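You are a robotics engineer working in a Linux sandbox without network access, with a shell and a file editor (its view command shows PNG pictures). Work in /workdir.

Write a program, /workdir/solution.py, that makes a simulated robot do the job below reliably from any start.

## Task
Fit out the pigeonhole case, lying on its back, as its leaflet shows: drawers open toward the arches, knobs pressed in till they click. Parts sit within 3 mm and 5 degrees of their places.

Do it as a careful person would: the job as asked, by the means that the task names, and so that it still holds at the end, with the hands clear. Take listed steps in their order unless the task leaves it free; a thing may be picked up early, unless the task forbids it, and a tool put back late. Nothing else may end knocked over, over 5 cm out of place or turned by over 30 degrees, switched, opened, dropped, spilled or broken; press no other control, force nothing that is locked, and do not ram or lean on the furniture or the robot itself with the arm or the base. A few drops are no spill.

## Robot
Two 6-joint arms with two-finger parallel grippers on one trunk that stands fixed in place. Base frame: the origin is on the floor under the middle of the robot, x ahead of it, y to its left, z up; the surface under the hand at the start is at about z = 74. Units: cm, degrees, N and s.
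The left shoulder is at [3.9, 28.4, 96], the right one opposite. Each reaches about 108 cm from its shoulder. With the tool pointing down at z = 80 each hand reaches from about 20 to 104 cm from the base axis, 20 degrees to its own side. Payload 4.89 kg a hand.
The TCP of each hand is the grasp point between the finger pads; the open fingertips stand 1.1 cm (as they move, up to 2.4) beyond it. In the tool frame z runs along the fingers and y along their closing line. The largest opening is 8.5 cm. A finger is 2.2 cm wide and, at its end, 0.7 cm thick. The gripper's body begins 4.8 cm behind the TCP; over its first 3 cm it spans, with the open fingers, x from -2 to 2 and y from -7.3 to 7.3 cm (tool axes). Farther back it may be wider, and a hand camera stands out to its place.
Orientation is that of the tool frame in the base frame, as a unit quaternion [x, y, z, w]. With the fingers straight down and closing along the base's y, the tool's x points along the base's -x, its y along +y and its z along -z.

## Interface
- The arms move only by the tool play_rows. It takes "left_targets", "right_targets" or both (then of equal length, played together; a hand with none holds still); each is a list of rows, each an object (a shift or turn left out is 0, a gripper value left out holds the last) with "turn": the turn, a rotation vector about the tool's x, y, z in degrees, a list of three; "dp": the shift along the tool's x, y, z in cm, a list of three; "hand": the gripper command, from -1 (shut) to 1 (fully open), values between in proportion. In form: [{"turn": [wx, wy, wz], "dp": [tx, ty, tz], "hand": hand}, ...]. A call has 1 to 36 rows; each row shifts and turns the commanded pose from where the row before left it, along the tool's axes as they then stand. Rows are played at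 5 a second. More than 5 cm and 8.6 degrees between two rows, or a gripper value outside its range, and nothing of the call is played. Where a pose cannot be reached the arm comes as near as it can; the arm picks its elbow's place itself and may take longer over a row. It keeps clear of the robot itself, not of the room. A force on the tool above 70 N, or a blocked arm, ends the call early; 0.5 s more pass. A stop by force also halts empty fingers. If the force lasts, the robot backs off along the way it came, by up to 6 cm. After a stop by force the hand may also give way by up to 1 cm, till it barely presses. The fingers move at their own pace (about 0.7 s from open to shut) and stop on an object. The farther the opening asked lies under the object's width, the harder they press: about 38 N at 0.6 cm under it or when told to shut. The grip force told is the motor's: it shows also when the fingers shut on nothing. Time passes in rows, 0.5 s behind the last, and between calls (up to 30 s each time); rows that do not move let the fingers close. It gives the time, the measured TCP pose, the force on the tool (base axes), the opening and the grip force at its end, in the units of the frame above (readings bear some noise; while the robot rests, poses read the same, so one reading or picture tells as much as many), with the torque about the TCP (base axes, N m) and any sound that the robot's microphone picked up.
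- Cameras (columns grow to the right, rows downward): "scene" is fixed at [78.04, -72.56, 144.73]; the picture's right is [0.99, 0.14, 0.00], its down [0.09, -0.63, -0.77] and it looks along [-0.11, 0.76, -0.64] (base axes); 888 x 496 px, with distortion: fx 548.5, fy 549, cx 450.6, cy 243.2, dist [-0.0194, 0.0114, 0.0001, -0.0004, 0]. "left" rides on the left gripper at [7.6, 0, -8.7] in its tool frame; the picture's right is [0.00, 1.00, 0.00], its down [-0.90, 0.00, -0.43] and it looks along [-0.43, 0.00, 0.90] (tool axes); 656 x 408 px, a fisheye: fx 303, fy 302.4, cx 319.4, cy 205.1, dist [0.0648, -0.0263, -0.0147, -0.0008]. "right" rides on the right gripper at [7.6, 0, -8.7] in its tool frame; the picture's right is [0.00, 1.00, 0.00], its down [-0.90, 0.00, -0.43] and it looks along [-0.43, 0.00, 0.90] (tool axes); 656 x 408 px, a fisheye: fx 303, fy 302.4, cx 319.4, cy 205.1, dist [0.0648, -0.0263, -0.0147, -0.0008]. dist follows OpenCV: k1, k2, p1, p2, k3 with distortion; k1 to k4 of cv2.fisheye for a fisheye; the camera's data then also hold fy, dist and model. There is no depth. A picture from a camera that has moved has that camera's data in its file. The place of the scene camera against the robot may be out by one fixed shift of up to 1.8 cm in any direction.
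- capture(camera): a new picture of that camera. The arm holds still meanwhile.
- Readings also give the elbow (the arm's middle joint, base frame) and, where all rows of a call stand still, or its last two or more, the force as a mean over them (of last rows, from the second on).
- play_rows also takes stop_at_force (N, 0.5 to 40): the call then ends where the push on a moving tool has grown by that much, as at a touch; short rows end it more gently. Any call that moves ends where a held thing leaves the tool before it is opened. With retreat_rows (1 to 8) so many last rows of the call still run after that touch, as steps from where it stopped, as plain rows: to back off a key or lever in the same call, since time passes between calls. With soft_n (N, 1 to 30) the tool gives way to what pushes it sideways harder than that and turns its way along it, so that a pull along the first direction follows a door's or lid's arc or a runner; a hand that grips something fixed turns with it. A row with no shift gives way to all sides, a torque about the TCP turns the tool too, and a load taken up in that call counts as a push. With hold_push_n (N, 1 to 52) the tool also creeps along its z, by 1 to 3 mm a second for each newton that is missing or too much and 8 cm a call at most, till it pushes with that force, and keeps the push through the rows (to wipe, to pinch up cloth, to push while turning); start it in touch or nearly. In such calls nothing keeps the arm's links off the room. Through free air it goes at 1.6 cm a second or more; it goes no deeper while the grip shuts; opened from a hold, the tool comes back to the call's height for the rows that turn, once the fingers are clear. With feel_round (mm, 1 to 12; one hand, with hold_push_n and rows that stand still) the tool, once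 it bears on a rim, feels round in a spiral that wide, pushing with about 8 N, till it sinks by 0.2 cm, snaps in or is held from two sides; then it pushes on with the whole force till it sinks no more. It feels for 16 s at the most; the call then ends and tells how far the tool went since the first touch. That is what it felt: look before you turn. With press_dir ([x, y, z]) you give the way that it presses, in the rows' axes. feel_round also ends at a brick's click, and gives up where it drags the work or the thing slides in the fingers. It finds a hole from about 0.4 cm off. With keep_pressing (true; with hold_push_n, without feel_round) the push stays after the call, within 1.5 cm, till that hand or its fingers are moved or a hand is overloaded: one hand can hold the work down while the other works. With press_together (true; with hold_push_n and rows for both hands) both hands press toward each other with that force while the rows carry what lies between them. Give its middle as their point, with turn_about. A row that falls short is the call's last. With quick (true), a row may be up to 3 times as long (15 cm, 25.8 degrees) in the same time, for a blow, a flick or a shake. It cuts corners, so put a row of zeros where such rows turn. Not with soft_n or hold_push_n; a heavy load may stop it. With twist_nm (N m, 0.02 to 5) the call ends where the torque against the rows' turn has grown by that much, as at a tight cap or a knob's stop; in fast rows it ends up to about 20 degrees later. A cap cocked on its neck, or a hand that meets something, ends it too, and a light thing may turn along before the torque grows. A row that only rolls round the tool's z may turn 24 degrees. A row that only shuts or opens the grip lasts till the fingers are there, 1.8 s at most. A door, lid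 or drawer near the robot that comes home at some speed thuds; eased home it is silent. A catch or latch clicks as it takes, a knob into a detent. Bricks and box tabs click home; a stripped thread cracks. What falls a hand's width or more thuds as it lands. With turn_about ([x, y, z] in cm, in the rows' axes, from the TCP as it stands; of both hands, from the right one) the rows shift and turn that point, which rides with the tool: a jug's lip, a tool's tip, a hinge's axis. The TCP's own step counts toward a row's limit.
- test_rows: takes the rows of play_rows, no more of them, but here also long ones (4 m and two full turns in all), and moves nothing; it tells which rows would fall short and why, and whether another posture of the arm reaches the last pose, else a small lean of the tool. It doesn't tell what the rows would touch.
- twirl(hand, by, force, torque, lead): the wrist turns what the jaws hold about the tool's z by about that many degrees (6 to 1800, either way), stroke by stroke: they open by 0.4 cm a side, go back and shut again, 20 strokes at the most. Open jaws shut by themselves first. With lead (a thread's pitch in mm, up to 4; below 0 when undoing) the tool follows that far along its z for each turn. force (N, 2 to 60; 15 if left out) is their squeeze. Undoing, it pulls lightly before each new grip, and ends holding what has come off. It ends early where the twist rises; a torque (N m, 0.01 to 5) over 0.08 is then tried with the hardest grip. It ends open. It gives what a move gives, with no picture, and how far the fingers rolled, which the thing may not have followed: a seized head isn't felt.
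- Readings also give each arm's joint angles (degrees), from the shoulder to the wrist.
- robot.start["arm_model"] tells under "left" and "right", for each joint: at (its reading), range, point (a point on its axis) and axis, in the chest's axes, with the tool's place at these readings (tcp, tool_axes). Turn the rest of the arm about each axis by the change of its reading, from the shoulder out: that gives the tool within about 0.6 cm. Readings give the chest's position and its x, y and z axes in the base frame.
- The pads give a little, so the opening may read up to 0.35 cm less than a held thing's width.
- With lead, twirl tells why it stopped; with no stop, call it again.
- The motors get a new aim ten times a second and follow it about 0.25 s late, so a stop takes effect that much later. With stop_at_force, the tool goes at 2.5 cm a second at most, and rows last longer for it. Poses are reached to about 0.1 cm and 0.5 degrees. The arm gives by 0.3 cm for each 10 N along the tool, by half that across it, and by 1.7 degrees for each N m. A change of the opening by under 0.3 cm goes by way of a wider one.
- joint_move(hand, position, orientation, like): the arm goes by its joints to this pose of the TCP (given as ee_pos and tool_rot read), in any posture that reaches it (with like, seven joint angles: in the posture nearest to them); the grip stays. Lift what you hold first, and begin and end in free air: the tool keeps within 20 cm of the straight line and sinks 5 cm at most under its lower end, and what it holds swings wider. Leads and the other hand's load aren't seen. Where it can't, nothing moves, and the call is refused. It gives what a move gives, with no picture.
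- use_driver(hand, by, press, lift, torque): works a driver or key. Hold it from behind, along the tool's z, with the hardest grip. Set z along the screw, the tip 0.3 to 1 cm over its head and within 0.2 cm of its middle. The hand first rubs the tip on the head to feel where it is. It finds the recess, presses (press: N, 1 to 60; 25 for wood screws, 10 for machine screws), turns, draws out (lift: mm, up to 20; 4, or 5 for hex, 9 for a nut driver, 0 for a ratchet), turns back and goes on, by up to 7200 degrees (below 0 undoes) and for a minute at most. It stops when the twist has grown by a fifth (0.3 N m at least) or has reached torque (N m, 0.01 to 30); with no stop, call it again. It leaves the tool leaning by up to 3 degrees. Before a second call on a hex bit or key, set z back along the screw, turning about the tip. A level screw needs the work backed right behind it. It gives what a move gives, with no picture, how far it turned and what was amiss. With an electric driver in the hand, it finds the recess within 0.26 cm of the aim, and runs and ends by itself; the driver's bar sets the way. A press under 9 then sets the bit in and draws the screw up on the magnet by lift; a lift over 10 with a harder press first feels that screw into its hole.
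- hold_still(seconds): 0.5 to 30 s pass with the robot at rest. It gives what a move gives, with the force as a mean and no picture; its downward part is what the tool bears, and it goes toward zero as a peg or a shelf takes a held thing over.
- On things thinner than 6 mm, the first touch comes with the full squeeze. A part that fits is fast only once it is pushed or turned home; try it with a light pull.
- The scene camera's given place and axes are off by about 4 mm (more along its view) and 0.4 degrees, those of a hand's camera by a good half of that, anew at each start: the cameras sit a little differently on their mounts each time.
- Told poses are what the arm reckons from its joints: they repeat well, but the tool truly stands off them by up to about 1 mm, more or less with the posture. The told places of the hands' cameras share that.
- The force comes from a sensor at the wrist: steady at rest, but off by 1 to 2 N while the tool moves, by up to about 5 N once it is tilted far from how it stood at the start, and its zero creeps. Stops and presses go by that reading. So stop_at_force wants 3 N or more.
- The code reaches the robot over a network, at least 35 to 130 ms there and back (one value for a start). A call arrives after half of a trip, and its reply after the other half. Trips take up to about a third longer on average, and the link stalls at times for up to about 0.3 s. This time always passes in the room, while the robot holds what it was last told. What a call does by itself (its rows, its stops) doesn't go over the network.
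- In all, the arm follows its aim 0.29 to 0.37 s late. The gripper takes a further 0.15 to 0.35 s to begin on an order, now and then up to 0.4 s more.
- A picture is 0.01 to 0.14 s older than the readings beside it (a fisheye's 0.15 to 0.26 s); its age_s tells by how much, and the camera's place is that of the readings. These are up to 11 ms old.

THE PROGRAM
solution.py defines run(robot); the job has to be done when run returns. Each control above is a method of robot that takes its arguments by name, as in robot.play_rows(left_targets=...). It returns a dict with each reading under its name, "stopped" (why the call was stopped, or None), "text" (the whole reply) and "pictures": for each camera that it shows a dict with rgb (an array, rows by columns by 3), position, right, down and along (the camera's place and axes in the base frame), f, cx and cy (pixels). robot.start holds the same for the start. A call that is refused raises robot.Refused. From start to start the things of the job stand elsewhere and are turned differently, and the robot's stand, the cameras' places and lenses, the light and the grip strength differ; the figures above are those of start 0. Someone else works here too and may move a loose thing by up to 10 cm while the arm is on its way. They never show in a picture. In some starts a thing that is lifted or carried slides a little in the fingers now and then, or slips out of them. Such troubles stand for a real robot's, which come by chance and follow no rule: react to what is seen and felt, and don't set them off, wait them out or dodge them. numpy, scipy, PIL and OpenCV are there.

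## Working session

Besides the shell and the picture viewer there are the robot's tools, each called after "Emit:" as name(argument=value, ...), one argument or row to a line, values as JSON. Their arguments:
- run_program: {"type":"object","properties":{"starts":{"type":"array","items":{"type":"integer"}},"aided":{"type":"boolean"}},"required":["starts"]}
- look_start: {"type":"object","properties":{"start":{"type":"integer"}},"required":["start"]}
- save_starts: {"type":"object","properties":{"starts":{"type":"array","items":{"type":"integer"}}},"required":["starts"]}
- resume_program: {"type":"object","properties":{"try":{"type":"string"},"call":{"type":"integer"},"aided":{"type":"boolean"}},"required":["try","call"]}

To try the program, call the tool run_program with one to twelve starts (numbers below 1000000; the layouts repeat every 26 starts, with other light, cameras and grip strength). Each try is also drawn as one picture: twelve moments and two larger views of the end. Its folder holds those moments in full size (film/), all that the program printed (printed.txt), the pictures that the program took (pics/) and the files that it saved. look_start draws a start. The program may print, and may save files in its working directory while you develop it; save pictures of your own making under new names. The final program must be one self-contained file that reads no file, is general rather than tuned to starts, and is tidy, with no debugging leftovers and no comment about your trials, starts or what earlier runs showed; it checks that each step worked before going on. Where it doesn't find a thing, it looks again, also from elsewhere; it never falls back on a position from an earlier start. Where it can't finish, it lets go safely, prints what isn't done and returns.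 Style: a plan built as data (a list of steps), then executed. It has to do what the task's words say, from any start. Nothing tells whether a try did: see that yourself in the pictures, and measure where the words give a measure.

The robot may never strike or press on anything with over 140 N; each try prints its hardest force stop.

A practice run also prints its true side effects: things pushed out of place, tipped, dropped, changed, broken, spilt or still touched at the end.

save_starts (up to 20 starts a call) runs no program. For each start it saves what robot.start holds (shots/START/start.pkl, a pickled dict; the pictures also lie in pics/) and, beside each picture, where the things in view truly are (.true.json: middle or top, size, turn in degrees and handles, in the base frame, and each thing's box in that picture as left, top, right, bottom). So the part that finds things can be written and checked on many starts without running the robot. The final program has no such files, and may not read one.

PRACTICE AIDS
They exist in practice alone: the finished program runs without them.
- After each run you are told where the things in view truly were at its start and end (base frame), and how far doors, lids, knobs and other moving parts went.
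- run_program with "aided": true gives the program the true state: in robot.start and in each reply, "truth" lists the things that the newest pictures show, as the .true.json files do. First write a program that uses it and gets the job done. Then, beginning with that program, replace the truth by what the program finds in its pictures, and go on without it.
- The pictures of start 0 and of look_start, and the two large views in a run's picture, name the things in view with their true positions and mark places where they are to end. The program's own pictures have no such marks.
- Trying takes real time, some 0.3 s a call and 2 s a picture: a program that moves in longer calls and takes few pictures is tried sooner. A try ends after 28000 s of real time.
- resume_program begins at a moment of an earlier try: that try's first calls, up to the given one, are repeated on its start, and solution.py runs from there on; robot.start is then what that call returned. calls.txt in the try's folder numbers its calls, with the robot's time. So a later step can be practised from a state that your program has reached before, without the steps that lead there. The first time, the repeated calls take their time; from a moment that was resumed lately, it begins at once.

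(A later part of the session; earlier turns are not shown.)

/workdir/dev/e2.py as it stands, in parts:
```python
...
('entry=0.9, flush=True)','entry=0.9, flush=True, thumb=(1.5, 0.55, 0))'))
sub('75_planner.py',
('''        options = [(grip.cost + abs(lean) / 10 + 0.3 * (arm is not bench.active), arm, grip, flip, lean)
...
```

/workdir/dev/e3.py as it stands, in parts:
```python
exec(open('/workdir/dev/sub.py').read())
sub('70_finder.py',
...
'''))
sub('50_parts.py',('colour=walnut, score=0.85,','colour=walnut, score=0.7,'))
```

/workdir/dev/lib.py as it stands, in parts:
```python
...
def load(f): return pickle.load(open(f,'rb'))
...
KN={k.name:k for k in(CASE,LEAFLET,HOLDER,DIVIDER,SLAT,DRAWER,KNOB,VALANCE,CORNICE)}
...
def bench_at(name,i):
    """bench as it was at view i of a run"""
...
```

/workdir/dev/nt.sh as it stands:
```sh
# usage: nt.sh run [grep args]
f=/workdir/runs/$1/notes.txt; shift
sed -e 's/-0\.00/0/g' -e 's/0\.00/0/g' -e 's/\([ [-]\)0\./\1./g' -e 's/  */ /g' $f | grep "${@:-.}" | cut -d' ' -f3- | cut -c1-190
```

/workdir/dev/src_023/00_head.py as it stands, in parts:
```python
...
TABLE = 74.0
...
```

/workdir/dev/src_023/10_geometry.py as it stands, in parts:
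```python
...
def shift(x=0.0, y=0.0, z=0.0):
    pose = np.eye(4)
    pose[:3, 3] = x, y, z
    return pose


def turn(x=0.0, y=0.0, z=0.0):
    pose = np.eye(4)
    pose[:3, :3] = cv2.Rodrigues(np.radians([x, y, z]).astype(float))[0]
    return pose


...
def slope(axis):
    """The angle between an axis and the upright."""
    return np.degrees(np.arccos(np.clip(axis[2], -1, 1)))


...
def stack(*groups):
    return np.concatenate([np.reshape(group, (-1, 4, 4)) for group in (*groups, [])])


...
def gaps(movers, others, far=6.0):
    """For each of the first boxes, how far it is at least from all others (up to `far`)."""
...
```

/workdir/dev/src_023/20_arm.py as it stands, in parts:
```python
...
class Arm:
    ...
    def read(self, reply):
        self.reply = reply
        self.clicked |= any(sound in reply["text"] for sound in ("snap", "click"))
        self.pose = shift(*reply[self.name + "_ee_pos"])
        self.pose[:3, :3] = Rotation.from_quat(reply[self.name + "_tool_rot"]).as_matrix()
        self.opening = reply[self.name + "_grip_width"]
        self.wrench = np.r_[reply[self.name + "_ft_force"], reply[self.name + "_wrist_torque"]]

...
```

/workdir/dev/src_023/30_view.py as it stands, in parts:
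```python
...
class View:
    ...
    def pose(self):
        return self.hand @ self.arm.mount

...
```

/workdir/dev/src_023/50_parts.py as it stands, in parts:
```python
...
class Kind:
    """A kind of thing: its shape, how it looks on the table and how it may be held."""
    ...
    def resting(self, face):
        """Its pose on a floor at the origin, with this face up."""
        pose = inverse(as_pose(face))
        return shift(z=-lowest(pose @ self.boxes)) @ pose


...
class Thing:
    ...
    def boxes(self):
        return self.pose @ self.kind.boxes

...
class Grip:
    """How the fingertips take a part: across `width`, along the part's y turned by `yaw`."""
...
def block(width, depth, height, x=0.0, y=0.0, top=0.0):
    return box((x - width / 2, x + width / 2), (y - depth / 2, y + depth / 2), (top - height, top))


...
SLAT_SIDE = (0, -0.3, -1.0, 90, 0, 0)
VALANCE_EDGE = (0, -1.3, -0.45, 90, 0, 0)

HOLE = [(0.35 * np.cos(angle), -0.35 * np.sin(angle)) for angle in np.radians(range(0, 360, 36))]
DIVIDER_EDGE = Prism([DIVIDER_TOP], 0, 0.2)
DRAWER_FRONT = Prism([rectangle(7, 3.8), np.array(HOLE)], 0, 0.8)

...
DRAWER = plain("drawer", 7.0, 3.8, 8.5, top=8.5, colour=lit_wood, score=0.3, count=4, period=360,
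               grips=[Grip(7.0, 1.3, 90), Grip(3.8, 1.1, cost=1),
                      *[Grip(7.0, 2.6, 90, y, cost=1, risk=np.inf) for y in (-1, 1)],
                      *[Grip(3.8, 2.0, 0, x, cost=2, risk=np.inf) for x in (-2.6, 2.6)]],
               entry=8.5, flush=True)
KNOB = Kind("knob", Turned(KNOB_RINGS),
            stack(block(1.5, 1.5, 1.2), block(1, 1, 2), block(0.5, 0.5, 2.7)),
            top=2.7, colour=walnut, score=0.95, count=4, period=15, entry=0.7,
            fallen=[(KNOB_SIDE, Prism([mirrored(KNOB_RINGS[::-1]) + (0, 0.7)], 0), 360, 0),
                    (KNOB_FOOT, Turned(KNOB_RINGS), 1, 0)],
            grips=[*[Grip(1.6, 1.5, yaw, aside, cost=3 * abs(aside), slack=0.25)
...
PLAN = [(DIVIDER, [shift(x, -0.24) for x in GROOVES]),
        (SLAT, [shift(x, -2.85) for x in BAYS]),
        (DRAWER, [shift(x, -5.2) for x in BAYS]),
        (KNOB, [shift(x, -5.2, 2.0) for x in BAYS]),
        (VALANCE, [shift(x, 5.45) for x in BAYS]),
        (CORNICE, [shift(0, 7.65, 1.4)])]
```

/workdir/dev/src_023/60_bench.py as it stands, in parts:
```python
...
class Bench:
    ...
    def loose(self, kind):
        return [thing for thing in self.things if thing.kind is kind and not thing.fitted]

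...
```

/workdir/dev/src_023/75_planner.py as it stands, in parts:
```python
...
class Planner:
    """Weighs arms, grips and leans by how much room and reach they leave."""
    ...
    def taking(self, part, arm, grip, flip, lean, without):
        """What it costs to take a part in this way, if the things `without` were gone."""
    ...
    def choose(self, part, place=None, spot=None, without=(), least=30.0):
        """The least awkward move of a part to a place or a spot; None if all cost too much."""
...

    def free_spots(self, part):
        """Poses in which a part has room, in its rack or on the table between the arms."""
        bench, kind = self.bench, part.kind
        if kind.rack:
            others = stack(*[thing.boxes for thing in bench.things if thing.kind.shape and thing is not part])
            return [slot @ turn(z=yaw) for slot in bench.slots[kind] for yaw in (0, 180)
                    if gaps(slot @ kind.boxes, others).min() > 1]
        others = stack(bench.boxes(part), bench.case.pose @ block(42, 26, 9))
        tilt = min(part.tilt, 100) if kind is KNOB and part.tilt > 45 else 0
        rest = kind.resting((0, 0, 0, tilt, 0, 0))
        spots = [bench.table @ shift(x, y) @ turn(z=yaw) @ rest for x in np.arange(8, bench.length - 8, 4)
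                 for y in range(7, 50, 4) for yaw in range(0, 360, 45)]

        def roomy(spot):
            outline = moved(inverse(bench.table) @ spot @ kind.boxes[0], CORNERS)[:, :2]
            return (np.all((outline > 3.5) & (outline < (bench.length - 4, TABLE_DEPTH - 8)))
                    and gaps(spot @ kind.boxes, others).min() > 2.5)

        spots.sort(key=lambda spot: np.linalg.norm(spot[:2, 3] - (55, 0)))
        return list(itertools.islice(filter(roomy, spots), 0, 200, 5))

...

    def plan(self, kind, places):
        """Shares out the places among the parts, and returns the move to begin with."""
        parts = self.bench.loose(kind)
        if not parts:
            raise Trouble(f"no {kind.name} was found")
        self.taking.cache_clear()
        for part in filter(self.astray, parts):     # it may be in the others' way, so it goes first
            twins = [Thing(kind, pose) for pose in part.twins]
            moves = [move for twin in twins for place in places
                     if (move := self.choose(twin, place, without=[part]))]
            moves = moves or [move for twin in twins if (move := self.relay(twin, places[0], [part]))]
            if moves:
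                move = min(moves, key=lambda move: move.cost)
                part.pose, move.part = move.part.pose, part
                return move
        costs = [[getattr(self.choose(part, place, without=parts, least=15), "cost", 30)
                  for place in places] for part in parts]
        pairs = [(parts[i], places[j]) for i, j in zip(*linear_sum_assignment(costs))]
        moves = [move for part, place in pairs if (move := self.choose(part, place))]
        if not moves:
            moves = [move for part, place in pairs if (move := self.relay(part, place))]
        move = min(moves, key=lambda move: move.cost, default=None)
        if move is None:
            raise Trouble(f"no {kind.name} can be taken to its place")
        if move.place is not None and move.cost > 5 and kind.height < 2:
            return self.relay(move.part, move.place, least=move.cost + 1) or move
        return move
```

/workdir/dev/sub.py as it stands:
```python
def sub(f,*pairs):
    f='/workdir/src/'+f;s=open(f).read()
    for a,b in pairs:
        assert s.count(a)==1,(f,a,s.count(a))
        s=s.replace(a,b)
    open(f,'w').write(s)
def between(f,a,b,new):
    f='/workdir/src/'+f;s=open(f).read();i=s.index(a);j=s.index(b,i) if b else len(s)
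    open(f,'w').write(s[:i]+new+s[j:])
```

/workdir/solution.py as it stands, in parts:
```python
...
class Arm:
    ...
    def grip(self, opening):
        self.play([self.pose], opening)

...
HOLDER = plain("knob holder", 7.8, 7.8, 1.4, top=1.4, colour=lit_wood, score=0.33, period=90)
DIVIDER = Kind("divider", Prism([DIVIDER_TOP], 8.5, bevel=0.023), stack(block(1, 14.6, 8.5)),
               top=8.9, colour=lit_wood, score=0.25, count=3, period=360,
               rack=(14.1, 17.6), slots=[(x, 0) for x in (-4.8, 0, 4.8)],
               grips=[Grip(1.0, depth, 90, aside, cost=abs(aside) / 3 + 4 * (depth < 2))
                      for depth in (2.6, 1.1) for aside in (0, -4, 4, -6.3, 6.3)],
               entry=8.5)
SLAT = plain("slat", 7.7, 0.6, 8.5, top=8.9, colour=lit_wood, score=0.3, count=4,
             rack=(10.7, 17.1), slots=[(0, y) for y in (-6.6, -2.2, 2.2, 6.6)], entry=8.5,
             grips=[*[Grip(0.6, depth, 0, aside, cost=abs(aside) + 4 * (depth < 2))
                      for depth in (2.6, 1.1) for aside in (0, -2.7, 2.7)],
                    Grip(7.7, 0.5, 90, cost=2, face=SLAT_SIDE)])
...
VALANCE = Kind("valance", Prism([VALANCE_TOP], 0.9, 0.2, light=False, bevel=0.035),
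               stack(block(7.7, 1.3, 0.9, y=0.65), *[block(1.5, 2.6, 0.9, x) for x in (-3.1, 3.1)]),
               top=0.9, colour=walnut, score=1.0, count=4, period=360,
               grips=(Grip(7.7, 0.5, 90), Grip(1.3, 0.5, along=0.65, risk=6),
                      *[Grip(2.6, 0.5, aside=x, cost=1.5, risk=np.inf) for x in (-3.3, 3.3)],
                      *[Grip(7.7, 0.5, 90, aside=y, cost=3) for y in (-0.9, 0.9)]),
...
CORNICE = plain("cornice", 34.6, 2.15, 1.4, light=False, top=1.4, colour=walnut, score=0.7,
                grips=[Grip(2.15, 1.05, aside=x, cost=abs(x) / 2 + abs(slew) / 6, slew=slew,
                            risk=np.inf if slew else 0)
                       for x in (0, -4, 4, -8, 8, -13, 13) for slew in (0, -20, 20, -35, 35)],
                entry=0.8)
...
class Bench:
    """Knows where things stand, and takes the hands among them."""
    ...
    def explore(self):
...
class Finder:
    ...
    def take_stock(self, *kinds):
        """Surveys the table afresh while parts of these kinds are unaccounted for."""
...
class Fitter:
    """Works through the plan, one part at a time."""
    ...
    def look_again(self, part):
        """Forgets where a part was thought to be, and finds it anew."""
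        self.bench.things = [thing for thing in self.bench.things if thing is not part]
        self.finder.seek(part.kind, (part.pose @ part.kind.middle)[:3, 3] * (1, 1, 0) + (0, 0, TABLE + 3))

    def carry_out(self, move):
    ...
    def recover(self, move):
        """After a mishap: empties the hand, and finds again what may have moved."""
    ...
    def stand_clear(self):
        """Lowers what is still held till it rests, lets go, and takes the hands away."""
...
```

```bash
cd /workdir && export OMP_NUM_THREADS=1 && cat > /tmp/e1.py <<'E'
exec(open('/workdir/dev/sub.py').read())
sub('50_parts.py',
("VALANCE_EDGE = (0, -1.3, -0.45, 90, 0, 0)\n",
"""VALANCE_EDGE = (0, -1.3, -0.45, 90, 0, 0)
DRAWER_SIDES = [(7.0, 90, (0, 1.9, -3.8, -90, 0, 0)), (7.0, 90, (0, -1.9, -3.8, 90, 0, 0)),
                (3.8, 0, (3.5, 0, -3.8, 0, 90, 0)), (3.8, 0, (-3.5, 0, -3.8, 0, -90, 0)),
                (7.0, 90, (0, 0, -8.5, 180, 0, 0))]
"""),
("for x in (-2.6, 2.6)]],\n","""for x in (-2.6, 2.6)],
                      *[Grip(width, 2.0, yaw, cost=1, risk=np.inf, slack=0.6, face=face)
                        for width, yaw, face in DRAWER_SIDES]],
"""))
between('75_planner.py','    def free_spots(','        spots = [bench.table @','''    def free_spots(self, part):
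        """Poses in which a part has room to wait for its turn, in its rack or on the table."""
        bench, kind = self.bench, part.kind
        if kind.rack:
            others = stack(*[thing.boxes for thing in bench.things if thing.kind.shape and thing is not part])
            return [slot @ turn(z=yaw) for slot in bench.slots[kind] for yaw in (0, 180)
                    if gaps(slot @ kind.boxes, others).min() > 1]
        return self.table_spots(part, min(part.tilt, 100) if kind is KNOB and part.tilt > 45 else 0)

    def table_spots(self, part, about_x, about_y=0):
        """Poses with room on the table between the arms, for a part that is tipped like this."""
        bench, kind = self.bench, part.kind
        others = stack(bench.boxes(part), bench.case.pose @ block(42, 26, 9))
        rest = kind.resting((0, 0, 0, about_x, about_y, 0))
''')
sub('75_planner.py',
('''    def plan(self, kind, places):''','''    def turn_round(self, part, without):
        """A move that leaves a fallen part on its side, but where it can be set upright."""
        best, least, uprights = None, 40.0, self.free_spots(part)[:8]
        x, y, z = np.rint(part.pose[2, :3])
        for spot in self.table_spots(part, 90 * (z - y), 90 * x):
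            first, lying = self.choose(part, None, spot, without, least), Thing(part.kind, spot)
            for upright in uprights if first else ():
                second = self.choose(lying, None, upright, without, least - first.cost)
                if second:
                    least, best = first.cost + second.cost, first
        return best

    def plan(self, kind, places):'''),
('''            if moves:
                move = min(moves, key=lambda move: move.cost)
                part.pose''','''            if not moves and part.tilt > 60:
                moves = [move for twin in twins if (move := self.turn_round(twin, [part]))]
            if moves:
                move = min(moves, key=lambda move: move.cost)
                part.pose'''))
E
python /tmp/e1.py; cat > dev/t75.py <<'E'
exec(open('/workdir/dev/lib.py').read())
def note(*a): pass
def story(b,K,places,legs=5):
    P=Planner(b);o='';T=time.time()
    for leg in range(legs):
        if not b.loose(K) or (leg and max(p.tilt for p in b.loose(K))<3 and len(b.loose(K))>1): break
        try: m=P.plan(K,places)
        except Trouble: o+=' FAIL';break
        home=m.place is not None;g=m.grip
        o+=f' [t{m.part.tilt:.0f} {m.arm.name[0]} G{g.width},{g.depth},{g.aside}{"F" if any(g.face) else ""} {slope(-(m.part.pose@m.hold)[:3,2]):.0f}/{slope(-(m.goal@m.hold)[:3,2]):.0f} c{m.cost:.0f}]'+('' if home else '>')
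        b.things.remove(m.part);b.things.append(Thing(K,m.goal,home));b.active=m.arm
        places=[p for p in places if p is not m.place]
    return o+f' {time.time()-T:.0f}s'
if __name__=='__main__':
  b,V=bench_at('023_start69',111);D=load('/workdir/runs/023_start69/log.pkl')
  base=[Thing(KN.get(n) or Kind(n,None,bx),p,f) for n,p,f,bx in D['end']['things']]
  b.things=list(base);b.case=base[0];d=b.loose(DRAWER)[0];print(d.pose)
  print(story(b,DRAWER,[PLAN[2][1][0]]),flush=True)
  for tip in ((90,0),(-90,0),(0,90),(0,-90),(180,0)):
    for yaw in (0,120,240):
        b.things=[t for t in base if t is not d]
        r=turn(z=yaw)@DRAWER.resting((0,0,0,*tip,0));c=(r@DRAWER.middle)[:2,3]
        b.things.append(Thing(DRAWER,shift(36-c[0],15-c[1],TABLE)@r))
        print(tip,yaw,story(b,DRAWER,[PLAN[2][1][0]]),flush=True)
E
timeout 560 python dev/t75.py
```

```text
[[-0.7  -0.   -0.72 31.43]
 [-0.72  0.    0.7  17.78]
 [ 0.    1.   -0.   75.93]
 [ 0.    0.    0.    1.  ]]
 [t90 r G7.0,2.0,0.0F 30/60 c9]> [t0 r G7.0,1.3,0.0 0/0 c0] 2s
(90, 0) 0  [t90 l G7.0,1.3,0.0 40/50 c5]> [t0 l G7.0,1.3,0.0 0/0 c0] 3s
(90, 0) 120  [t90 l G7.0,2.0,0.0F 0/0 c1]> [t90 l G7.0,1.3,0.0 40/50 c5]> [t0 l G7.0,1.3,0.0 0/0 c0] 13s
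(90, 0) 240  [t90 l G7.0,1.3,0.0 40/50 c5]> [t0 l G7.0,1.3,0.0 0/0 c0] 2s
(-90, 0) 0  [t90 l G7.0,1.3,0.0 40/50 c4]> [t0 l G7.0,1.3,0.0 0/0 c0] 2s
(-90, 0) 120  [t90 l G7.0,1.3,0.0 40/50 c5]> [t0 l G7.0,1.3,0.0 0/0 c0] 2s
(-90, 0) 240  [t90 l G7.0,2.0,0.0F 0/0 c1]> [t90 l G7.0,1.3,0.0 40/50 c5]> [t0 l G7.0,1.3,0.0 0/0 c0] 10s
(0, 90) 0  [t90 l G3.8,2.0,0.0F 0/0 c1]> [t90 l G3.8,2.0,0.0F 50/40 c6]> [t0 l G7.0,1.3,0.0 0/0 c0] 12s
(0, 90) 120  [t90 r G3.8,1.1,0.0 60/30 c6]> [t0 r G7.0,1.3,0.0 0/0 c0] 2s
(0, 90) 240  [t90 l G3.8,2.0,0.0F 30/60 c6]> [t0 l G7.0,1.3,0.0 0/0 c0] 2s
(0, -90) 0  [t90 l G3.8,2.0,0.0F 30/60 c5]> [t0 l G7.0,1.3,0.0 0/0 c0] 2s
(0, -90) 120  [t90 r G3.8,2.0,0.0F 50/40 c7]> [t0 r G7.0,1.3,0.0 0/0 c0] 2s
(0, -90) 240  [t90 l G3.8,2.0,0.0F 40/50 c6]> [t0 l G7.0,1.3,0.0 0/0 c0] 2s
(180, 0) 0  [t180 r G7.0,2.0,0.0F 40/50 c6]> [t90 r G7.0,1.3,0.0 60/30 c4]> [t0 r G7.0,1.3,0.0 0/0 c0] 11s
(180, 0) 120  [t180 r G7.0,2.0,0.0F 40/50 c6]> [t90 r G7.0,1.3,0.0 60/30 c4]> [t0 r G7.0,1.3,0.0 0/0 c0] 8s
(180, 0) 240  [t180 r G7.0,2.0,0.0F 30/60 c6]> [t90 r G7.0,2.6,1 55/35 c6]> [t0 r G7.0,1.3,0.0 0/0 c0] 6s
```

```bash
cd /workdir && export OMP_NUM_THREADS=1 && cat > /tmp/e1.py <<'E'
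exec(open('/workdir/dev/sub.py').read())
sub('75_planner.py',
("def turn_round(self, part, without):","def turn_round(self, part, without, least):"),
('''        best, least, uprights = None, 40.0, self.free_spots(part)[:8]
        x, y, z = np.rint(part.pose[2, :3])
''','''        best, uprights, up = None, self.free_spots(part)[:8], part.pose[2, :3]
        x, y, z = np.sign(up) * (abs(up) == abs(up).max())
'''),
('''            if not moves and part.tilt > 60:
                moves = [move for twin in twins if (move := self.turn_round(twin, [part]))]
''','''            least = min([move.cost for move in moves], default=40)
            if kind.tall and part.tilt > 60 and least > 7:
                moves = [move for twin in twins if (move := self.turn_round(twin, [part], least))] or moves
'''))
E
python /tmp/e1.py; cat > dev/hook_fall.py <<'E'

def _run(robot):
    bench=Bench(robot);f=Fitter(bench);P=f.planner
    bench.explore();f.finder.take_stock(DIVIDER, SLAT, DRAWER, HOLDER, CORNICE, VALANCE, KNOB)
    seed=int(abs(robot.start['left_ee_pos'][2]*100));rng=np.random.default_rng(seed)
    def tell(m,w): note(w,m.part.kind.name,m.place is None,m.arm.name,m.part.pose[:3,3],m.part.tilt,m.grip,any(m.grip.face),slope(-(m.part.pose@m.hold)[:3,2]),slope(-(m.goal@m.hold)[:3,2]),m.cost)
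    def lay(parts,tip):
        P.taking.cache_clear()
        for part in parts:
            spots=P.table_spots(part,*tip)
            for k in rng.permutation(len(spots)):
                m=P.choose(part,None,spots[k],least=9)
                if m:
                    tell(m,'lay')
                    try: f.carry_out(m)
                    except Trouble as t: note('trouble',t);f.recover(m);return
                    if m.part in bench.things: f.look_again(m.part)
                    return
    tips=[[(90,0)],[(-90,0)],[(0,90)],[(90,0),(180,0)]]
    for kind,seq in ((DRAWER,tips[seed%4]),(VALANCE,[(90*(-1)**seed,0)]),(DRAWER,tips[(seed//4)%2]),(VALANCE,[(-90*(-1)**seed,0)])):
        note('ROUND',kind.name,seq)
        for tip in seq: lay(sorted(bench.loose(kind),key=lambda p:-round(p.tilt/30)),tip)
        failed=None
        for leg in range(7):
            if not failed and not any(map(P.astray,bench.loose(kind))): break
            try: m=failed or P.plan(kind,list(dict(PLAN)[kind]))
            except Trouble as t: note('trouble plan',t);return
            if m.place is not None: break
            tell(m,'recover' if failed else 'move')
            try: (f.recover if failed else f.carry_out)(m);failed=None
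            except Trouble as t: note('trouble',t);failed=m;P.shunned.append(m)
        note('RESULT',[round(p.tilt) for p in bench.loose(kind)])
    f.stand_clear()
E
cat src/*.py dev/hook.py dev/hook_fall.py > solution.py; python -m py_compile solution.py
```

```text
(no output)
```

Emit:
run_program(
  starts=[0,1,2,3,5,6,7,10],
  aided=true,
)

```text
start 0: the program ran to its end; ended at 941 s after 461 calls; force stops 0; side effects: none; picture: runs/024_start0/film.png
truly, at the start (base frame, cm): pigeonhole case middle [64.9, 12.9, 79.2], turned -45.0 degrees; grooved divider middle [41.9, 37.0, 78.6], turned -45.0 degrees; grooved divider middle [45.3, 33.6, 78.6], turned -45.0 degrees; grooved divider middle [48.7, 30.2, 78.6], turned -45.0 degrees; shelf slat middle [79.7, -9.4, 78.6], turned -45.0 degrees; stamp drawer middle [28.6, 25.4, 78.2], turned -107.0 degrees; arched valance middle [46.8, 13.8, 74.4], turned 128.0 degrees; shelf slat middle [82.8, -6.3, 78.6], turned -45.0 degrees; stamp drawer middle [40.2, 9.5, 78.2], turned 38.0 degrees; arched valance middle [62.2, -15.7, 74.4], turned -10.0 degrees; shelf slat middle [85.9, -3.2, 78.6], turned -45.0 degrees; stamp drawer middle [33.9, 18.2, 78.2], turned -55.0 degrees; arched valance middle [59.2, -4.2, 74.4], turned -30.0 degrees; shelf slat middle [89.0, -0.1, 78.6], turned -45.0 degrees; stamp drawer middle [49.1, 1.0, 78.2], turned 127.0 degrees; arched valance middle [74.5, -9.1, 74.4], turned 137.0 degrees
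truly, at the end (base frame, cm): pigeonhole case middle [64.9, 12.9, 79.2], turned -45.0 degrees; grooved divider middle [41.9, 37.0, 78.6], turned -45.0 degrees; grooved divider middle [45.3, 33.6, 78.6], turned -45.0 degrees; grooved divider middle [48.7, 30.2, 78.6], turned -45.0 degrees; shelf slat middle [79.7, -9.4, 78.6], turned -45.0 degrees; stamp drawer middle [28.6, 25.4, 78.2], turned -107.0 degrees; arched valance middle [54.3, -2.9, 75.3], turned -46.0 degrees; shelf slat middle [82.8, -6.3, 78.6], turned -45.0 degrees; stamp drawer middle [90.2, -35.2, 78.2], turned 179.0 degrees; arched valance middle [62.2, -15.7, 74.4], turned -10.0 degrees; shelf slat middle [85.9, -3.2, 78.6], turned -45.0 degrees; stamp drawer middle [33.9, 18.2, 78.2], turned -55.0 degrees; arched valance middle [60.5, 47.6, 74.4], turned -136.0 degrees; shelf slat middle [89.0, -0.1, 78.6], turned -45.0 degrees; stamp drawer middle [98.8, -26.7, 78.2], turned 89.0 degrees; arched valance middle [74.5, -9.1, 74.4], turned 137.0 degrees

start 1: the program ran to its end; ended at 1045 s after 489 calls; force stops 0; side effects: none; picture: runs/024_start1/film.png
truly, at the start (base frame, cm): pigeonhole case middle [72.0, 5.8, 79.2], turned -45.0 degrees; grooved divider middle [49.0, 29.9, 78.6], turned -45.0 degrees; grooved divider middle [52.4, 26.5, 78.6], turned -45.0 degrees; grooved divider middle [55.8, 23.1, 78.6], turned -45.0 degrees; shelf slat middle [86.8, -16.5, 78.6], turned -45.0 degrees; stamp drawer middle [34.2, 12.1, 78.2], turned -36.0 degrees; arched valance middle [61.0, -14.6, 74.4], turned -9.0 degrees; shelf slat middle [89.9, -13.4, 78.6], turned -45.0 degrees; stamp drawer middle [43.1, 15.4, 78.2], turned 167.0 degrees; arched valance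 middle [56.9, -0.9, 74.4], turned 99.0 degrees; shelf slat middle [93.0, -10.3, 78.6], turned -45.0 degrees; stamp drawer middle [45.1, 4.5, 78.2], turned 137.0 degrees; arched valance middle [65.2, -9.0, 74.4], turned -42.0 degrees; shelf slat middle [96.1, -7.1, 78.6], turned -45.0 degrees; stamp drawer middle [78.6, 20.1, 78.2], turned -28.0 degrees; arched valance middle [74.6, -14.7, 74.4], turned -24.0 degrees
truly, at the end (base frame, cm): pigeonhole case middle [72.0, 5.8, 79.2], turned -45.0 degrees; grooved divider middle [49.0, 29.9, 78.6], turned -45.0 degrees; grooved divider middle [52.4, 26.5, 78.6], turned -45.0 degrees; grooved divider middle [55.8, 23.1, 78.6], turned -45.0 degrees; shelf slat middle [86.8, -16.5, 78.6], turned -45.0 degrees; stamp drawer middle [34.2, 12.1, 78.2], turned -36.0 degrees; arched valance middle [61.0, -14.6, 74.4], turned -9.0 degrees; shelf slat middle [89.9, -13.4, 78.6], turned -45.0 degrees; stamp drawer middle [44.3, 6.9, 78.2], turned -46.0 degrees; arched valance middle [56.1, 0.3, 74.4], turned -63.0 degrees; shelf slat middle [93.0, -10.3, 78.6], turned -45.0 degrees; stamp drawer middle [72.2, -21.9, 78.2], turned 44.0 degrees; arched valance middle [67.6, 34.8, 74.4], turned 133.0 degrees; shelf slat middle [96.1, -7.1, 78.6], turned -45.0 degrees; stamp drawer middle [78.6, 20.1, 78.2], turned -28.0 degrees; arched valance middle [74.6, -14.7, 74.4], turned -24.0 degrees

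start 2: the program ran to its end; ended at 613 s after 285 calls; force stops 0; side effects: none; picture: runs/024_start2/film.png
truly, at the start (base frame, cm): pigeonhole case middle [68.4, 23.5, 79.2], turned -45.0 degrees; grooved divider middle [45.5, 47.6, 78.6], turned -45.0 degrees; grooved divider middle [48.9, 44.2, 78.6], turned -45.0 degrees; grooved divider middle [52.3, 40.8, 78.6], turned -45.0 degrees; shelf slat middle [83.2, 1.2, 78.6], turned -45.0 degrees; stamp drawer middle [37.3, 36.4, 78.2], turned 73.0 degrees; arched valance middle [58.5, 3.5, 74.4], turned -4.0 degrees; shelf slat middle [86.3, 4.3, 78.6], turned -45.0 degrees; stamp drawer middle [35.0, 26.7, 78.2], turned -37.0 degrees; arched valance middle [68.8, -5.2, 74.4], turned -46.0 degrees; shelf slat middle [89.4, 7.4, 78.6], turned -45.0 degrees; stamp drawer middle [44.1, 29.2, 78.2], turned 122.0 degrees; arched valance middle [64.1, 7.8, 74.4], turned -37.0 degrees; shelf slat middle [92.6, 10.5, 78.6], turned -45.0 degrees; stamp drawer middle [47.4, 17.3, 78.2], turned 7.0 degrees; arched valance middle [73.1, 0.2, 74.4], turned -42.0 degrees
truly, at the end (base frame, cm): pigeonhole case middle [68.4, 23.5, 79.2], turned -45.0 degrees; grooved divider middle [45.5, 47.6, 78.6], turned -45.0 degrees; grooved divider middle [48.9, 44.2, 78.6], turned -45.0 degrees; grooved divider middle [52.3, 40.8, 78.6], turned -45.0 degrees; shelf slat middle [83.2, 1.2, 78.6], turned -45.0 degrees; stamp drawer middle [37.3, 36.4, 78.2], turned 73.0 degrees; arched valance middle [58.5, 3.5, 74.4], turned -4.0 degrees; shelf slat middle [86.3, 4.3, 78.6], turned -45.0 degrees; stamp drawer middle [92.1, -13.7, 78.3], turned -28.0 degrees; arched valance middle [68.8, -5.2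, 74.4], turned -46.0 degrees; shelf slat middle [89.4, 7.4, 78.6], turned -45.0 degrees; stamp drawer middle [44.1, 29.2, 78.2], turned 122.0 degrees; arched valance middle [63.0, 6.3, 74.4], turned -33.0 degrees; shelf slat middle [92.6, 10.5, 78.6], turned -45.0 degrees; stamp drawer middle [51.5, 12.3, 78.2], turned 135.0 degrees; arched valance middle [73.1, 0.2, 74.4], turned -42.0 degrees

start 3: the program ran to its end; ended at 852 s after 394 calls; force stops 0; side effects: none; picture: runs/024_start3/film.png
truly, at the start (base frame, cm): pigeonhole case middle [67.9, 9.7, 79.2], turned -54.0 degrees; grooved divider middle [41.9, 29.9, 78.6], turned -45.0 degrees; grooved divider middle [45.3, 26.5, 78.6], turned -45.0 degrees; grooved divider middle [48.7, 23.1, 78.6], turned -45.0 degrees; shelf slat middle [79.7, -16.5, 78.6], turned -45.0 degrees; stamp drawer middle [29.3, 17.8, 78.2], turned -94.0 degrees; arched valance middle [54.8, -2.6, 74.4], turned 132.0 degrees; shelf slat middle [82.8, -13.4, 78.6], turned -45.0 degrees; stamp drawer middle [36.2, 11.3, 78.2], turned -123.0 degrees; arched valance middle [63.8, -23.3, 74.4], turned -126.0 degrees; shelf slat middle [85.9, -10.3, 78.6], turned -45.0 degrees; stamp drawer middle [45.8, 0.6, 78.2], turned 33.0 degrees; arched valance middle [61.0, -9.8, 74.4], turned -46.0 degrees; shelf slat middle [89.0, -7.1, 78.6], turned -45.0 degrees; stamp drawer middle [50.6, -10.5, 78.2], turned -13.0 degrees; arched valance middle [69.7, -18.7, 74.4], turned -54.0 degrees
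truly, at the end (base frame, cm): pigeonhole case middle [67.9, 9.7, 79.2], turned -54.0 degrees; grooved divider middle [41.9, 29.9, 78.6], turned -45.0 degrees; grooved divider middle [45.3, 26.5, 78.6], turned -45.0 degrees; grooved divider middle [48.7, 23.1, 78.6], turned -45.0 degrees; shelf slat middle [79.7, -16.5, 78.6], turned -45.0 degrees; stamp drawer middle [29.3, 17.8, 78.2], turned -94.0 degrees; arched valance middle [54.8, -2.6, 74.4], turned 132.0 degrees; shelf slat middle [82.8, -13.4, 78.6], turned -45.0 degrees; stamp drawer middle [42.4, 7.4, 78.2], turned -1.0 degrees; arched valance middle [63.8, -23.4, 74.4], turned -126.0 degrees; shelf slat middle [85.9, -10.3, 78.6], turned -45.0 degrees; stamp drawer middle [44.9, -1.2, 78.2], turned 133.0 degrees; arched valance middle [61.0, -9.8, 74.4], turned -46.0 degrees; shelf slat middle [89.0, -7.1, 78.6], turned -45.0 degrees; stamp drawer middle [50.6, -10.5, 78.2], turned -13.0 degrees; arched valance middle [69.7, -18.7, 74.4], turned -54.0 degrees

start 5: the program ran to its end; ended at 684 s after 311 calls; force stops 0; side effects: none; picture: runs/024_start5/film.png
truly, at the start (base frame, cm): pigeonhole case middle [63.9, 5.6, 79.2], turned -46.0 degrees; grooved divider middle [41.9, 29.9, 78.6], turned -45.0 degrees; grooved divider middle [45.3, 26.5, 78.6], turned -45.0 degrees; grooved divider middle [48.7, 23.1, 78.6], turned -45.0 degrees; shelf slat middle [79.7, -16.5, 78.6], turned -45.0 degrees; stamp drawer middle [44.8, -2.4, 78.2], turned 128.0 degrees; arched valance middle [77.0, 13.4, 74.4], turned -55.0 degrees; shelf slat middle [82.8, -13.4, 78.6], turned -45.0 degrees; stamp drawer middle [27.8, 17.7, 78.2], turned 87.0 degrees; arched valance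 middle [93.5, 0.5, 74.4], turned 150.0 degrees; shelf slat middle [85.9, -10.3, 78.6], turned -45.0 degrees; stamp drawer middle [38.2, 8.7, 78.2], turned -145.0 degrees; arched valance middle [69.0, 24.1, 74.4], turned 106.0 degrees; shelf slat middle [89.0, -7.1, 78.6], turned -45.0 degrees; stamp drawer middle [53.5, -8.6, 78.2], turned -49.0 degrees; arched valance middle [65.7, -14.9, 74.4], turned -36.0 degrees
truly, at the end (base frame, cm): pigeonhole case middle [63.9, 5.6, 79.2], turned -46.0 degrees; grooved divider middle [41.9, 29.9, 78.6], turned -45.0 degrees; grooved divider middle [45.3, 26.5, 78.6], turned -45.0 degrees; grooved divider middle [48.7, 23.1, 78.6], turned -45.0 degrees; shelf slat middle [79.7, -16.5, 78.6], turned -45.0 degrees; stamp drawer middle [45.5, -2.9, 78.2], turned -134.0 degrees; arched valance middle [77.0, 13.4, 74.4], turned -55.0 degrees; shelf slat middle [82.8, -13.4, 78.6], turned -45.0 degrees; stamp drawer middle [27.8, 17.7, 78.2], turned 87.0 degrees; arched valance middle [93.5, 0.5, 74.4], turned 150.0 degrees; shelf slat middle [85.9, -10.3, 78.6], turned -45.0 degrees; stamp drawer middle [38.2, 8.7, 78.2], turned -145.0 degrees; arched valance middle [69.0, 24.1, 74.4], turned 106.0 degrees; shelf slat middle [89.0, -7.1, 78.6], turned -45.0 degrees; stamp drawer middle [53.5, -8.6, 78.2], turned -49.0 degrees; arched valance middle [83.9, -44.8, 74.4], turned 37.0 degrees

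start 6: the program ran to its end; ended at 1054 s after 540 calls; force stops 0; side effects: none; picture: runs/024_start6/film.png
truly, at the start (base frame, cm): pigeonhole case middle [60.0, -51.8, 79.2], turned -90.0 degrees; grooved divider middle [60.8, -18.5, 78.6], turned -90.0 degrees; grooved divider middle [60.8, -23.3, 78.6], turned -90.0 degrees; grooved divider middle [60.8, -28.1, 78.6], turned -90.0 degrees; shelf slat middle [54.7, -78.0, 78.6], turned -90.0 degrees; stamp drawer middle [42.7, -32.9, 78.2], turned 44.0 degrees; arched valance middle [43.1, -63.0, 74.4], turned -27.0 degrees; shelf slat middle [59.1, -78.0, 78.6], turned -90.0 degrees; stamp drawer middle [41.1, -19.9, 78.2], turned -147.0 degrees; arched valance middle [43.5, -74.9, 74.4], turned 17.0 degrees; shelf slat middle [63.5, -78.0, 78.6], turned -90.0 degrees; stamp drawer middle [76.6, -33.5, 78.2], turned 99.0 degrees; arched valance middle [42.2, -53.1, 74.4], turned 4.0 degrees; shelf slat middle [67.9, -78.0, 78.6], turned -90.0 degrees; stamp drawer middle [44.1, -42.9, 78.2], turned 165.0 degrees; arched valance middle [53.2, -91.4, 74.4], turned 139.0 degrees
truly, at the end (base frame, cm): pigeonhole case middle [60.0, -51.8, 79.2], turned -90.0 degrees; grooved divider middle [60.8, -18.5, 78.6], turned -90.0 degrees; grooved divider middle [60.8, -23.3, 78.6], turned -90.0 degrees; grooved divider middle [60.8, -28.1, 78.6], turned -90.0 degrees; shelf slat middle [54.7, -78.0, 78.6], turned -90.0 degrees; stamp drawer middle [44.2, -91.5, 78.2], turned -90.0 degrees; arched valance middle [43.1, -63.0, 74.4], turned -27.0 degrees; shelf slat middle [59.1, -78.0, 78.6], turned -90.0 degrees; stamp drawer middle [41.1, -19.9, 78.2], turned -147.0 degrees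; arched valance middle [48.1, -99.7, 74.4], turned -1.0 degrees; shelf slat middle [63.5, -78.0, 78.6], turned -90.0 degrees; stamp drawer middle [81.3, -28.0, 78.2], turned -136.0 degrees; arched valance middle [81.4, -20.0, 74.4], turned 45.0 degrees; shelf slat middle [67.9, -78.0, 78.6], turned -90.0 degrees; stamp drawer middle [44.1, -42.9, 78.2], turned 165.0 degrees; arched valance middle [53.2, -91.4, 74.4], turned 139.0 degrees

start 7: the program ran to its end; ended at 531 s after 253 calls; force stops 0; side effects: none; picture: runs/024_start7/film.png
truly, at the start (base frame, cm): pigeonhole case middle [50.0, -36.8, 79.2], turned -90.0 degrees; grooved divider middle [50.8, -3.5, 78.6], turned -90.0 degrees; grooved divider middle [50.8, -8.3, 78.6], turned -90.0 degrees; grooved divider middle [50.8, -13.1, 78.6], turned -90.0 degrees; shelf slat middle [44.7, -63.0, 78.6], turned -90.0 degrees; stamp drawer middle [30.9, -3.6, 78.2], turned -108.0 degrees; arched valance middle [30.4, -41.6, 74.4], turned 103.0 degrees; shelf slat middle [49.1, -63.0, 78.6], turned -90.0 degrees; stamp drawer middle [62.3, -22.2, 78.2], turned 96.0 degrees; arched valance middle [29.0, -55.8, 74.4], turned -74.0 degrees; shelf slat middle [53.5, -63.0, 78.6], turned -90.0 degrees; stamp drawer middle [29.9, -24.2, 78.2], turned -44.0 degrees; arched valance middle [36.7, -43.6, 74.4], turned -88.0 degrees; shelf slat middle [57.9, -63.0, 78.6], turned -90.0 degrees; stamp drawer middle [36.0, -33.3, 78.2], turned -88.0 degrees; arched valance middle [38.6, -57.6, 74.4], turned 13.0 degrees
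truly, at the end (base frame, cm): pigeonhole case middle [50.0, -36.8, 79.2], turned -90.0 degrees; grooved divider middle [50.8, -3.5, 78.6], turned -90.0 degrees; grooved divider middle [50.8, -8.3, 78.6], turned -90.0 degrees; grooved divider middle [50.8, -13.1, 78.6], turned -90.0 degrees; shelf slat middle [44.7, -63.0, 78.6], turned -90.0 degrees; stamp drawer middle [35.6, -4.5, 78.2], turned 88.0 degrees; arched valance middle [30.4, -41.6, 74.4], turned 103.0 degrees; shelf slat middle [49.1, -63.0, 78.6], turned -90.0 degrees; stamp drawer middle [67.7, -5.0, 78.2], turned -91.0 degrees; arched valance middle [29.0, -55.8, 74.4], turned -74.0 degrees; shelf slat middle [53.5, -63.0, 78.6], turned -90.0 degrees; stamp drawer middle [29.9, -24.2, 78.2], turned -44.0 degrees; arched valance middle [36.7, -43.6, 74.4], turned -88.0 degrees; shelf slat middle [57.9, -63.0, 78.6], turned -90.0 degrees; stamp drawer middle [36.0, -33.3, 78.2], turned -88.0 degrees; arched valance middle [38.6, -57.6, 74.4], turned 13.0 degrees

start 10: the program ran to its end; ended at 977 s after 474 calls; force stops 0; side effects: none; picture: runs/024_start10/film.png
truly, at the start (base frame, cm): pigeonhole case middle [50.0, -31.8, 79.2], turned -90.0 degrees; grooved divider middle [50.8, 1.5, 78.6], turned -90.0 degrees; grooved divider middle [50.8, -3.3, 78.6], turned -90.0 degrees; grooved divider middle [50.8, -8.1, 78.6], turned -90.0 degrees; shelf slat middle [44.7, -58.0, 78.6], turned -90.0 degrees; stamp drawer middle [33.9, -1.0, 78.2], turned -92.0 degrees; arched valance middle [29.2, -22.2, 74.4], turned 117.0 degrees; shelf slat middle [49.1, -58.0, 78.6], turned -90.0 degrees; stamp drawer middle [37.1, -14.8, 78.2], turned 75.0 degrees; arched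 valance middle [41.5, -73.8, 74.4], turned -18.0 degrees; shelf slat middle [53.5, -58.0, 78.6], turned -90.0 degrees; stamp drawer middle [27.6, -1.4, 78.2], turned 105.0 degrees; arched valance middle [35.9, -53.5, 74.4], turned 138.0 degrees; shelf slat middle [57.9, -58.0, 78.6], turned -90.0 degrees; stamp drawer middle [27.7, -11.2, 78.2], turned -110.0 degrees; arched valance middle [34.4, -39.4, 74.4], turned 121.0 degrees
truly, at the end (base frame, cm): pigeonhole case middle [50.0, -31.8, 79.2], turned -90.0 degrees; grooved divider middle [50.8, 1.5, 78.6], turned -90.0 degrees; grooved divider middle [50.8, -3.3, 78.6], turned -90.0 degrees; grooved divider middle [50.8, -8.1, 78.6], turned -90.0 degrees; shelf slat middle [44.7, -58.0, 78.6], turned -90.0 degrees; stamp drawer middle [33.9, -1.0, 78.2], turned -92.0 degrees; arched valance middle [29.2, -22.2, 74.4], turned 117.0 degrees; shelf slat middle [49.1, -58.0, 78.6], turned -90.0 degrees; stamp drawer middle [66.1, -0.8, 78.2], turned -90.0 degrees; arched valance middle [34.0, -72.7, 74.4], turned -90.0 degrees; shelf slat middle [53.5, -58.0, 78.6], turned -90.0 degrees; stamp drawer middle [70.0, -9.2, 78.2], turned 180.0 degrees; arched valance middle [35.9, -53.5, 74.4], turned 138.0 degrees; shelf slat middle [57.9, -58.0, 78.6], turned -90.0 degrees; stamp drawer middle [27.7, -11.2, 78.2], turned -110.0 degrees; arched valance middle [34.4, -39.4, 74.4], turned 121.0 degrees
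```

```bash
cd /workdir; for n in 0 1 2 3 5 6 7 10; do echo "== $n"; sh dev/nt.sh 024_start$n -E "ROUND|RESULT|trouble|move |lay |EXC|left the" | sed -e 's/True //' -e 's/\[[^]]*\] //' -e 's/,0.0)/)/' -e 's/\.00//g' | cut -c1-90 | tr '\n' ';' | sed 's/;v[0-9]* ROUND/\nROUND/g'; echo; done
```

```text
== 0
v26 ROUND drawer [(90, 0)];v26 lay drawer right 0 G(7.0,1.3,90,0.0) False 50 40 4.50;v36 move drawer right 90.30 G(7.0,1.3,90,0.0) False 40.30 50 4.76;v48 RESULT [0, 0, 0, 0]
ROUND valance [(90, 0)];v48 lay valance right 0 G(7.7,0.5,90,-.9) False 40 50 8.97;v55 move valance left 90.16 G(7.7,0.5,90,-.9) False 40.16 50 7.81;v62 RESULT [0, 0, 0, 0]
ROUND drawer [(-90, 0)];v62 lay drawer right 0 G(7.0,1.3,90,0.0) False 50 40 5.17;v68 move drawer right 89.12 G(7.0,1.3,90,0.0) False 39.13 50 5;v71 trouble the right hand did not get where it was sent;v75 RESULT [0, 0, 0, 0]
ROUND valance [(-90, 0)];v75 lay valance left 0 G(7.7,0.5,90,0.9) False 35 55 8.91;v82 RESULT [0, 0, 0, 89];
== 1
v27 ROUND drawer [(90, 0), (180, 0)];v27 lay drawer right 0 G(7.0,2.6,90,-1) False 40 50 8.55;v34 move drawer right 89.25 G(7.0,1.3,90,0.0) False 49.25 40 4.46;v46 RESULT [0, 0, 0, 0]
ROUND valance [(-90, 0)];v46 lay valance right 0 G(7.7,0.5,90,0.9) False 30 60 7.50;v53 move valance left 90 G(7.7,0.5,90,0.9) False 60 30 7.80;v55 > play_rows stopped in row 1 (left hand): the held thing left the tool; the commanded ;v55 trouble the valance is not in the fingers;v59 RESULT [0, 0, 0, 0]
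ROUND drawer [(90, 0)];v59 lay drawer right 0 G(7.0,1.3,90,0.0) False 35 55 8.93;v65 move drawer right 89.35 G(7.0,1.3,90,0.0) False 49.35 40 4.89;v77 RESULT [0, 0, 0, 0]
ROUND valance [(90, 0)];v77 lay valance left 0 G(7.7,0.5,90,-.9) False 30 60 7.50;v84 move valance left 89.29 G(7.7,0.5,90,-.9) False 59.29 30 7.52;v91 RESULT [0, 0, 0, 0];
== 2
v26 ROUND drawer [(90, 0)];v26 lay drawer right 0 G(7.0,1.3,90,0.0) False 35 55 8.40;v29 trouble the right hand did not get where it was sent;v33 RESULT [0, 0, 0, 0]
ROUND valance [(90, 0)];v33 lay valance right 0 G(7.7,0.5,90,-.9) False 30 60 7.80;v36 > play_rows hardest press of base, trunk or arm so far: 81 N | stops so far: 3 | stopp;v36 trouble the valance is not in the fingers;v40 RESULT [0, 0, 0, 0]
ROUND drawer [(90, 0)];v40 lay drawer left 0 G(7.0,1.3,90,0.0) False 40 50 4.91;v52 move drawer left 89.66 G(7.0,1.3,90,0.0) False 39.67 50 4.48;v64 RESULT [0, 0, 0, 0]
ROUND valance [(-90, 0)];v64 RESULT [0, 0, 0, 0];
== 3
v27 ROUND drawer [(0, 90)];v27 lay drawer right 0 G(3.8,1.1,0,0.0) False 40 50 5.50;v36 move drawer right 90.13 G(3.8,1.1,0,0.0) False 55.14 35 5.51;v50 RESULT [0, 0, 0, 0]
ROUND valance [(90, 0)];v50 RESULT [0, 0, 0, 0]
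ROUND drawer [(90, 0)];v50 lay drawer right 0 G(7.0,1.3,90,0.0) False 40 50 5.43;v60 move drawer right 89.37 G(7.0,1.3,90,0.0) False 39.37 50 4.47;v72 RESULT [0, 0, 0, 0]
ROUND valance [(-90, 0)];v72 lay valance right 0 G(7.7,0.5,90,0.9) False 35 55 7.80;v75 trouble the right hand did not get where it was sent;v79 RESULT [0, 0, 0, 0];
== 5
v27 ROUND drawer [(-90, 0)];v27 lay drawer right 0 G(7.0,1.3,90,0.0) False 35 55 4.50;v30 trouble the right hand did not get where it was sent;v34 RESULT [0, 0, 0, 0]
ROUND valance [(-90, 0)];v34 RESULT [0, 0, 0, 0]
ROUND drawer [(-90, 0)];v34 lay drawer right 0 G(7.0,1.3,90,0.0) False 50 40 7.02;v46 move drawer right 89.82 G(7.0,1.3,90,0.0) False 39.83 50 6.72;v58 RESULT [0, 0, 0, 0]
ROUND valance [(90, 0)];v58 lay valance right 0 G(7.7,0.5,90,-.9) False 30 60 7.54;v61 trouble the right hand did not get where it was sent;v65 RESULT [0, 0, 0, 0];
== 6
v21 ROUND drawer [(90, 0)];v21 lay drawer right 0 G(7.0,1.3,90,0.0) False 35 55 7.17;v30 move drawer right 89.91 G(7.0,1.3,90,0.0) False 49.91 40 4.50;v42 RESULT [0, 0, 0, 0]
ROUND valance [(90, 0)];v42 lay valance right 0 G(7.7,0.5,90,-.9) False 35 55 7.69;v49 move valance right 90.06 G(7.7,0.5,90,-.9) False 60.06 30 7.50;v56 RESULT [0, 0, 0, 0]
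ROUND drawer [(90, 0)];v56 lay drawer right 0 G(7.0,1.3,90,0.0) False 30 60 4.50;v67 move drawer right 90.38 G(7.0,1.3,90,0.0) False 60.38 30 4.52;v79 RESULT [0, 0, 0, 0]
ROUND valance [(-90, 0)];v79 lay valance right 0 G(7.7,0.5,90,0.9) False 35 55 8.74;v96 move valance right 89.97 G(7.7,0.5,90,0.9) False 59.97 30 7.50;v103 RESULT [0, 0, 0, 0];
== 7
v21 ROUND drawer [(90, 0), (180, 0)];v21 lay drawer right 0 G(7.0,2.6,90,-1) False 40 50 7.73;v24 trouble no clear way for the right hand;v27 RESULT [0, 0, 0, 0]
ROUND valance [(-90, 0)];v27 RESULT [0, 0, 0, 0]
ROUND drawer [(90, 0)];v27 lay drawer right 0 G(7.0,1.3,90,0.0) False 30 60 8.72;v39 move drawer right 89.79 G(7.0,1.3,90,0.0) False 54.80 35 4.94;v52 RESULT [0, 0, 0, 0]
ROUND valance [(90, 0)];v52 RESULT [0, 0, 0, 0];
== 10
v23 ROUND drawer [(90, 0), (180, 0)];v23 lay drawer right 0 G(7.0,1.3,90,0.0) False 35 55 6.01;v35 lay drawer right 89.01 G(7.0,2.0,90,0.0) True 50.99 40 8.70;v38 > play_rows heard: thud | stopped in row 8 (right hand): the held thing left the tool;;v38 trouble the right hand did not get where it was sent;v47 move drawer right 89.90 G(7.0,2.6,90,1) False 59.90 30 5.49;v59 RESULT [0, 0, 0, 0]
ROUND valance [(-90, 0)];v59 RESULT [0, 0, 0, 0]
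ROUND drawer [(90, 0)];v59 lay drawer right 0 G(7.0,1.3,90,0.0) False 30 60 4.50;v71 move drawer right 90.51 G(7.0,1.3,90,0.0) False 60.51 30 4.53;v83 RESULT [0, 0, 0, 0]
ROUND valance [(90, 0)];v83 lay valance right 0 G(7.7,0.5,90,-.9) False 30 60 7.50;v90 move valance right 90 G(7.7,0.5,90,-.9) False 40 50 7.50;v97 RESULT [0, 0, 0, 0];
```

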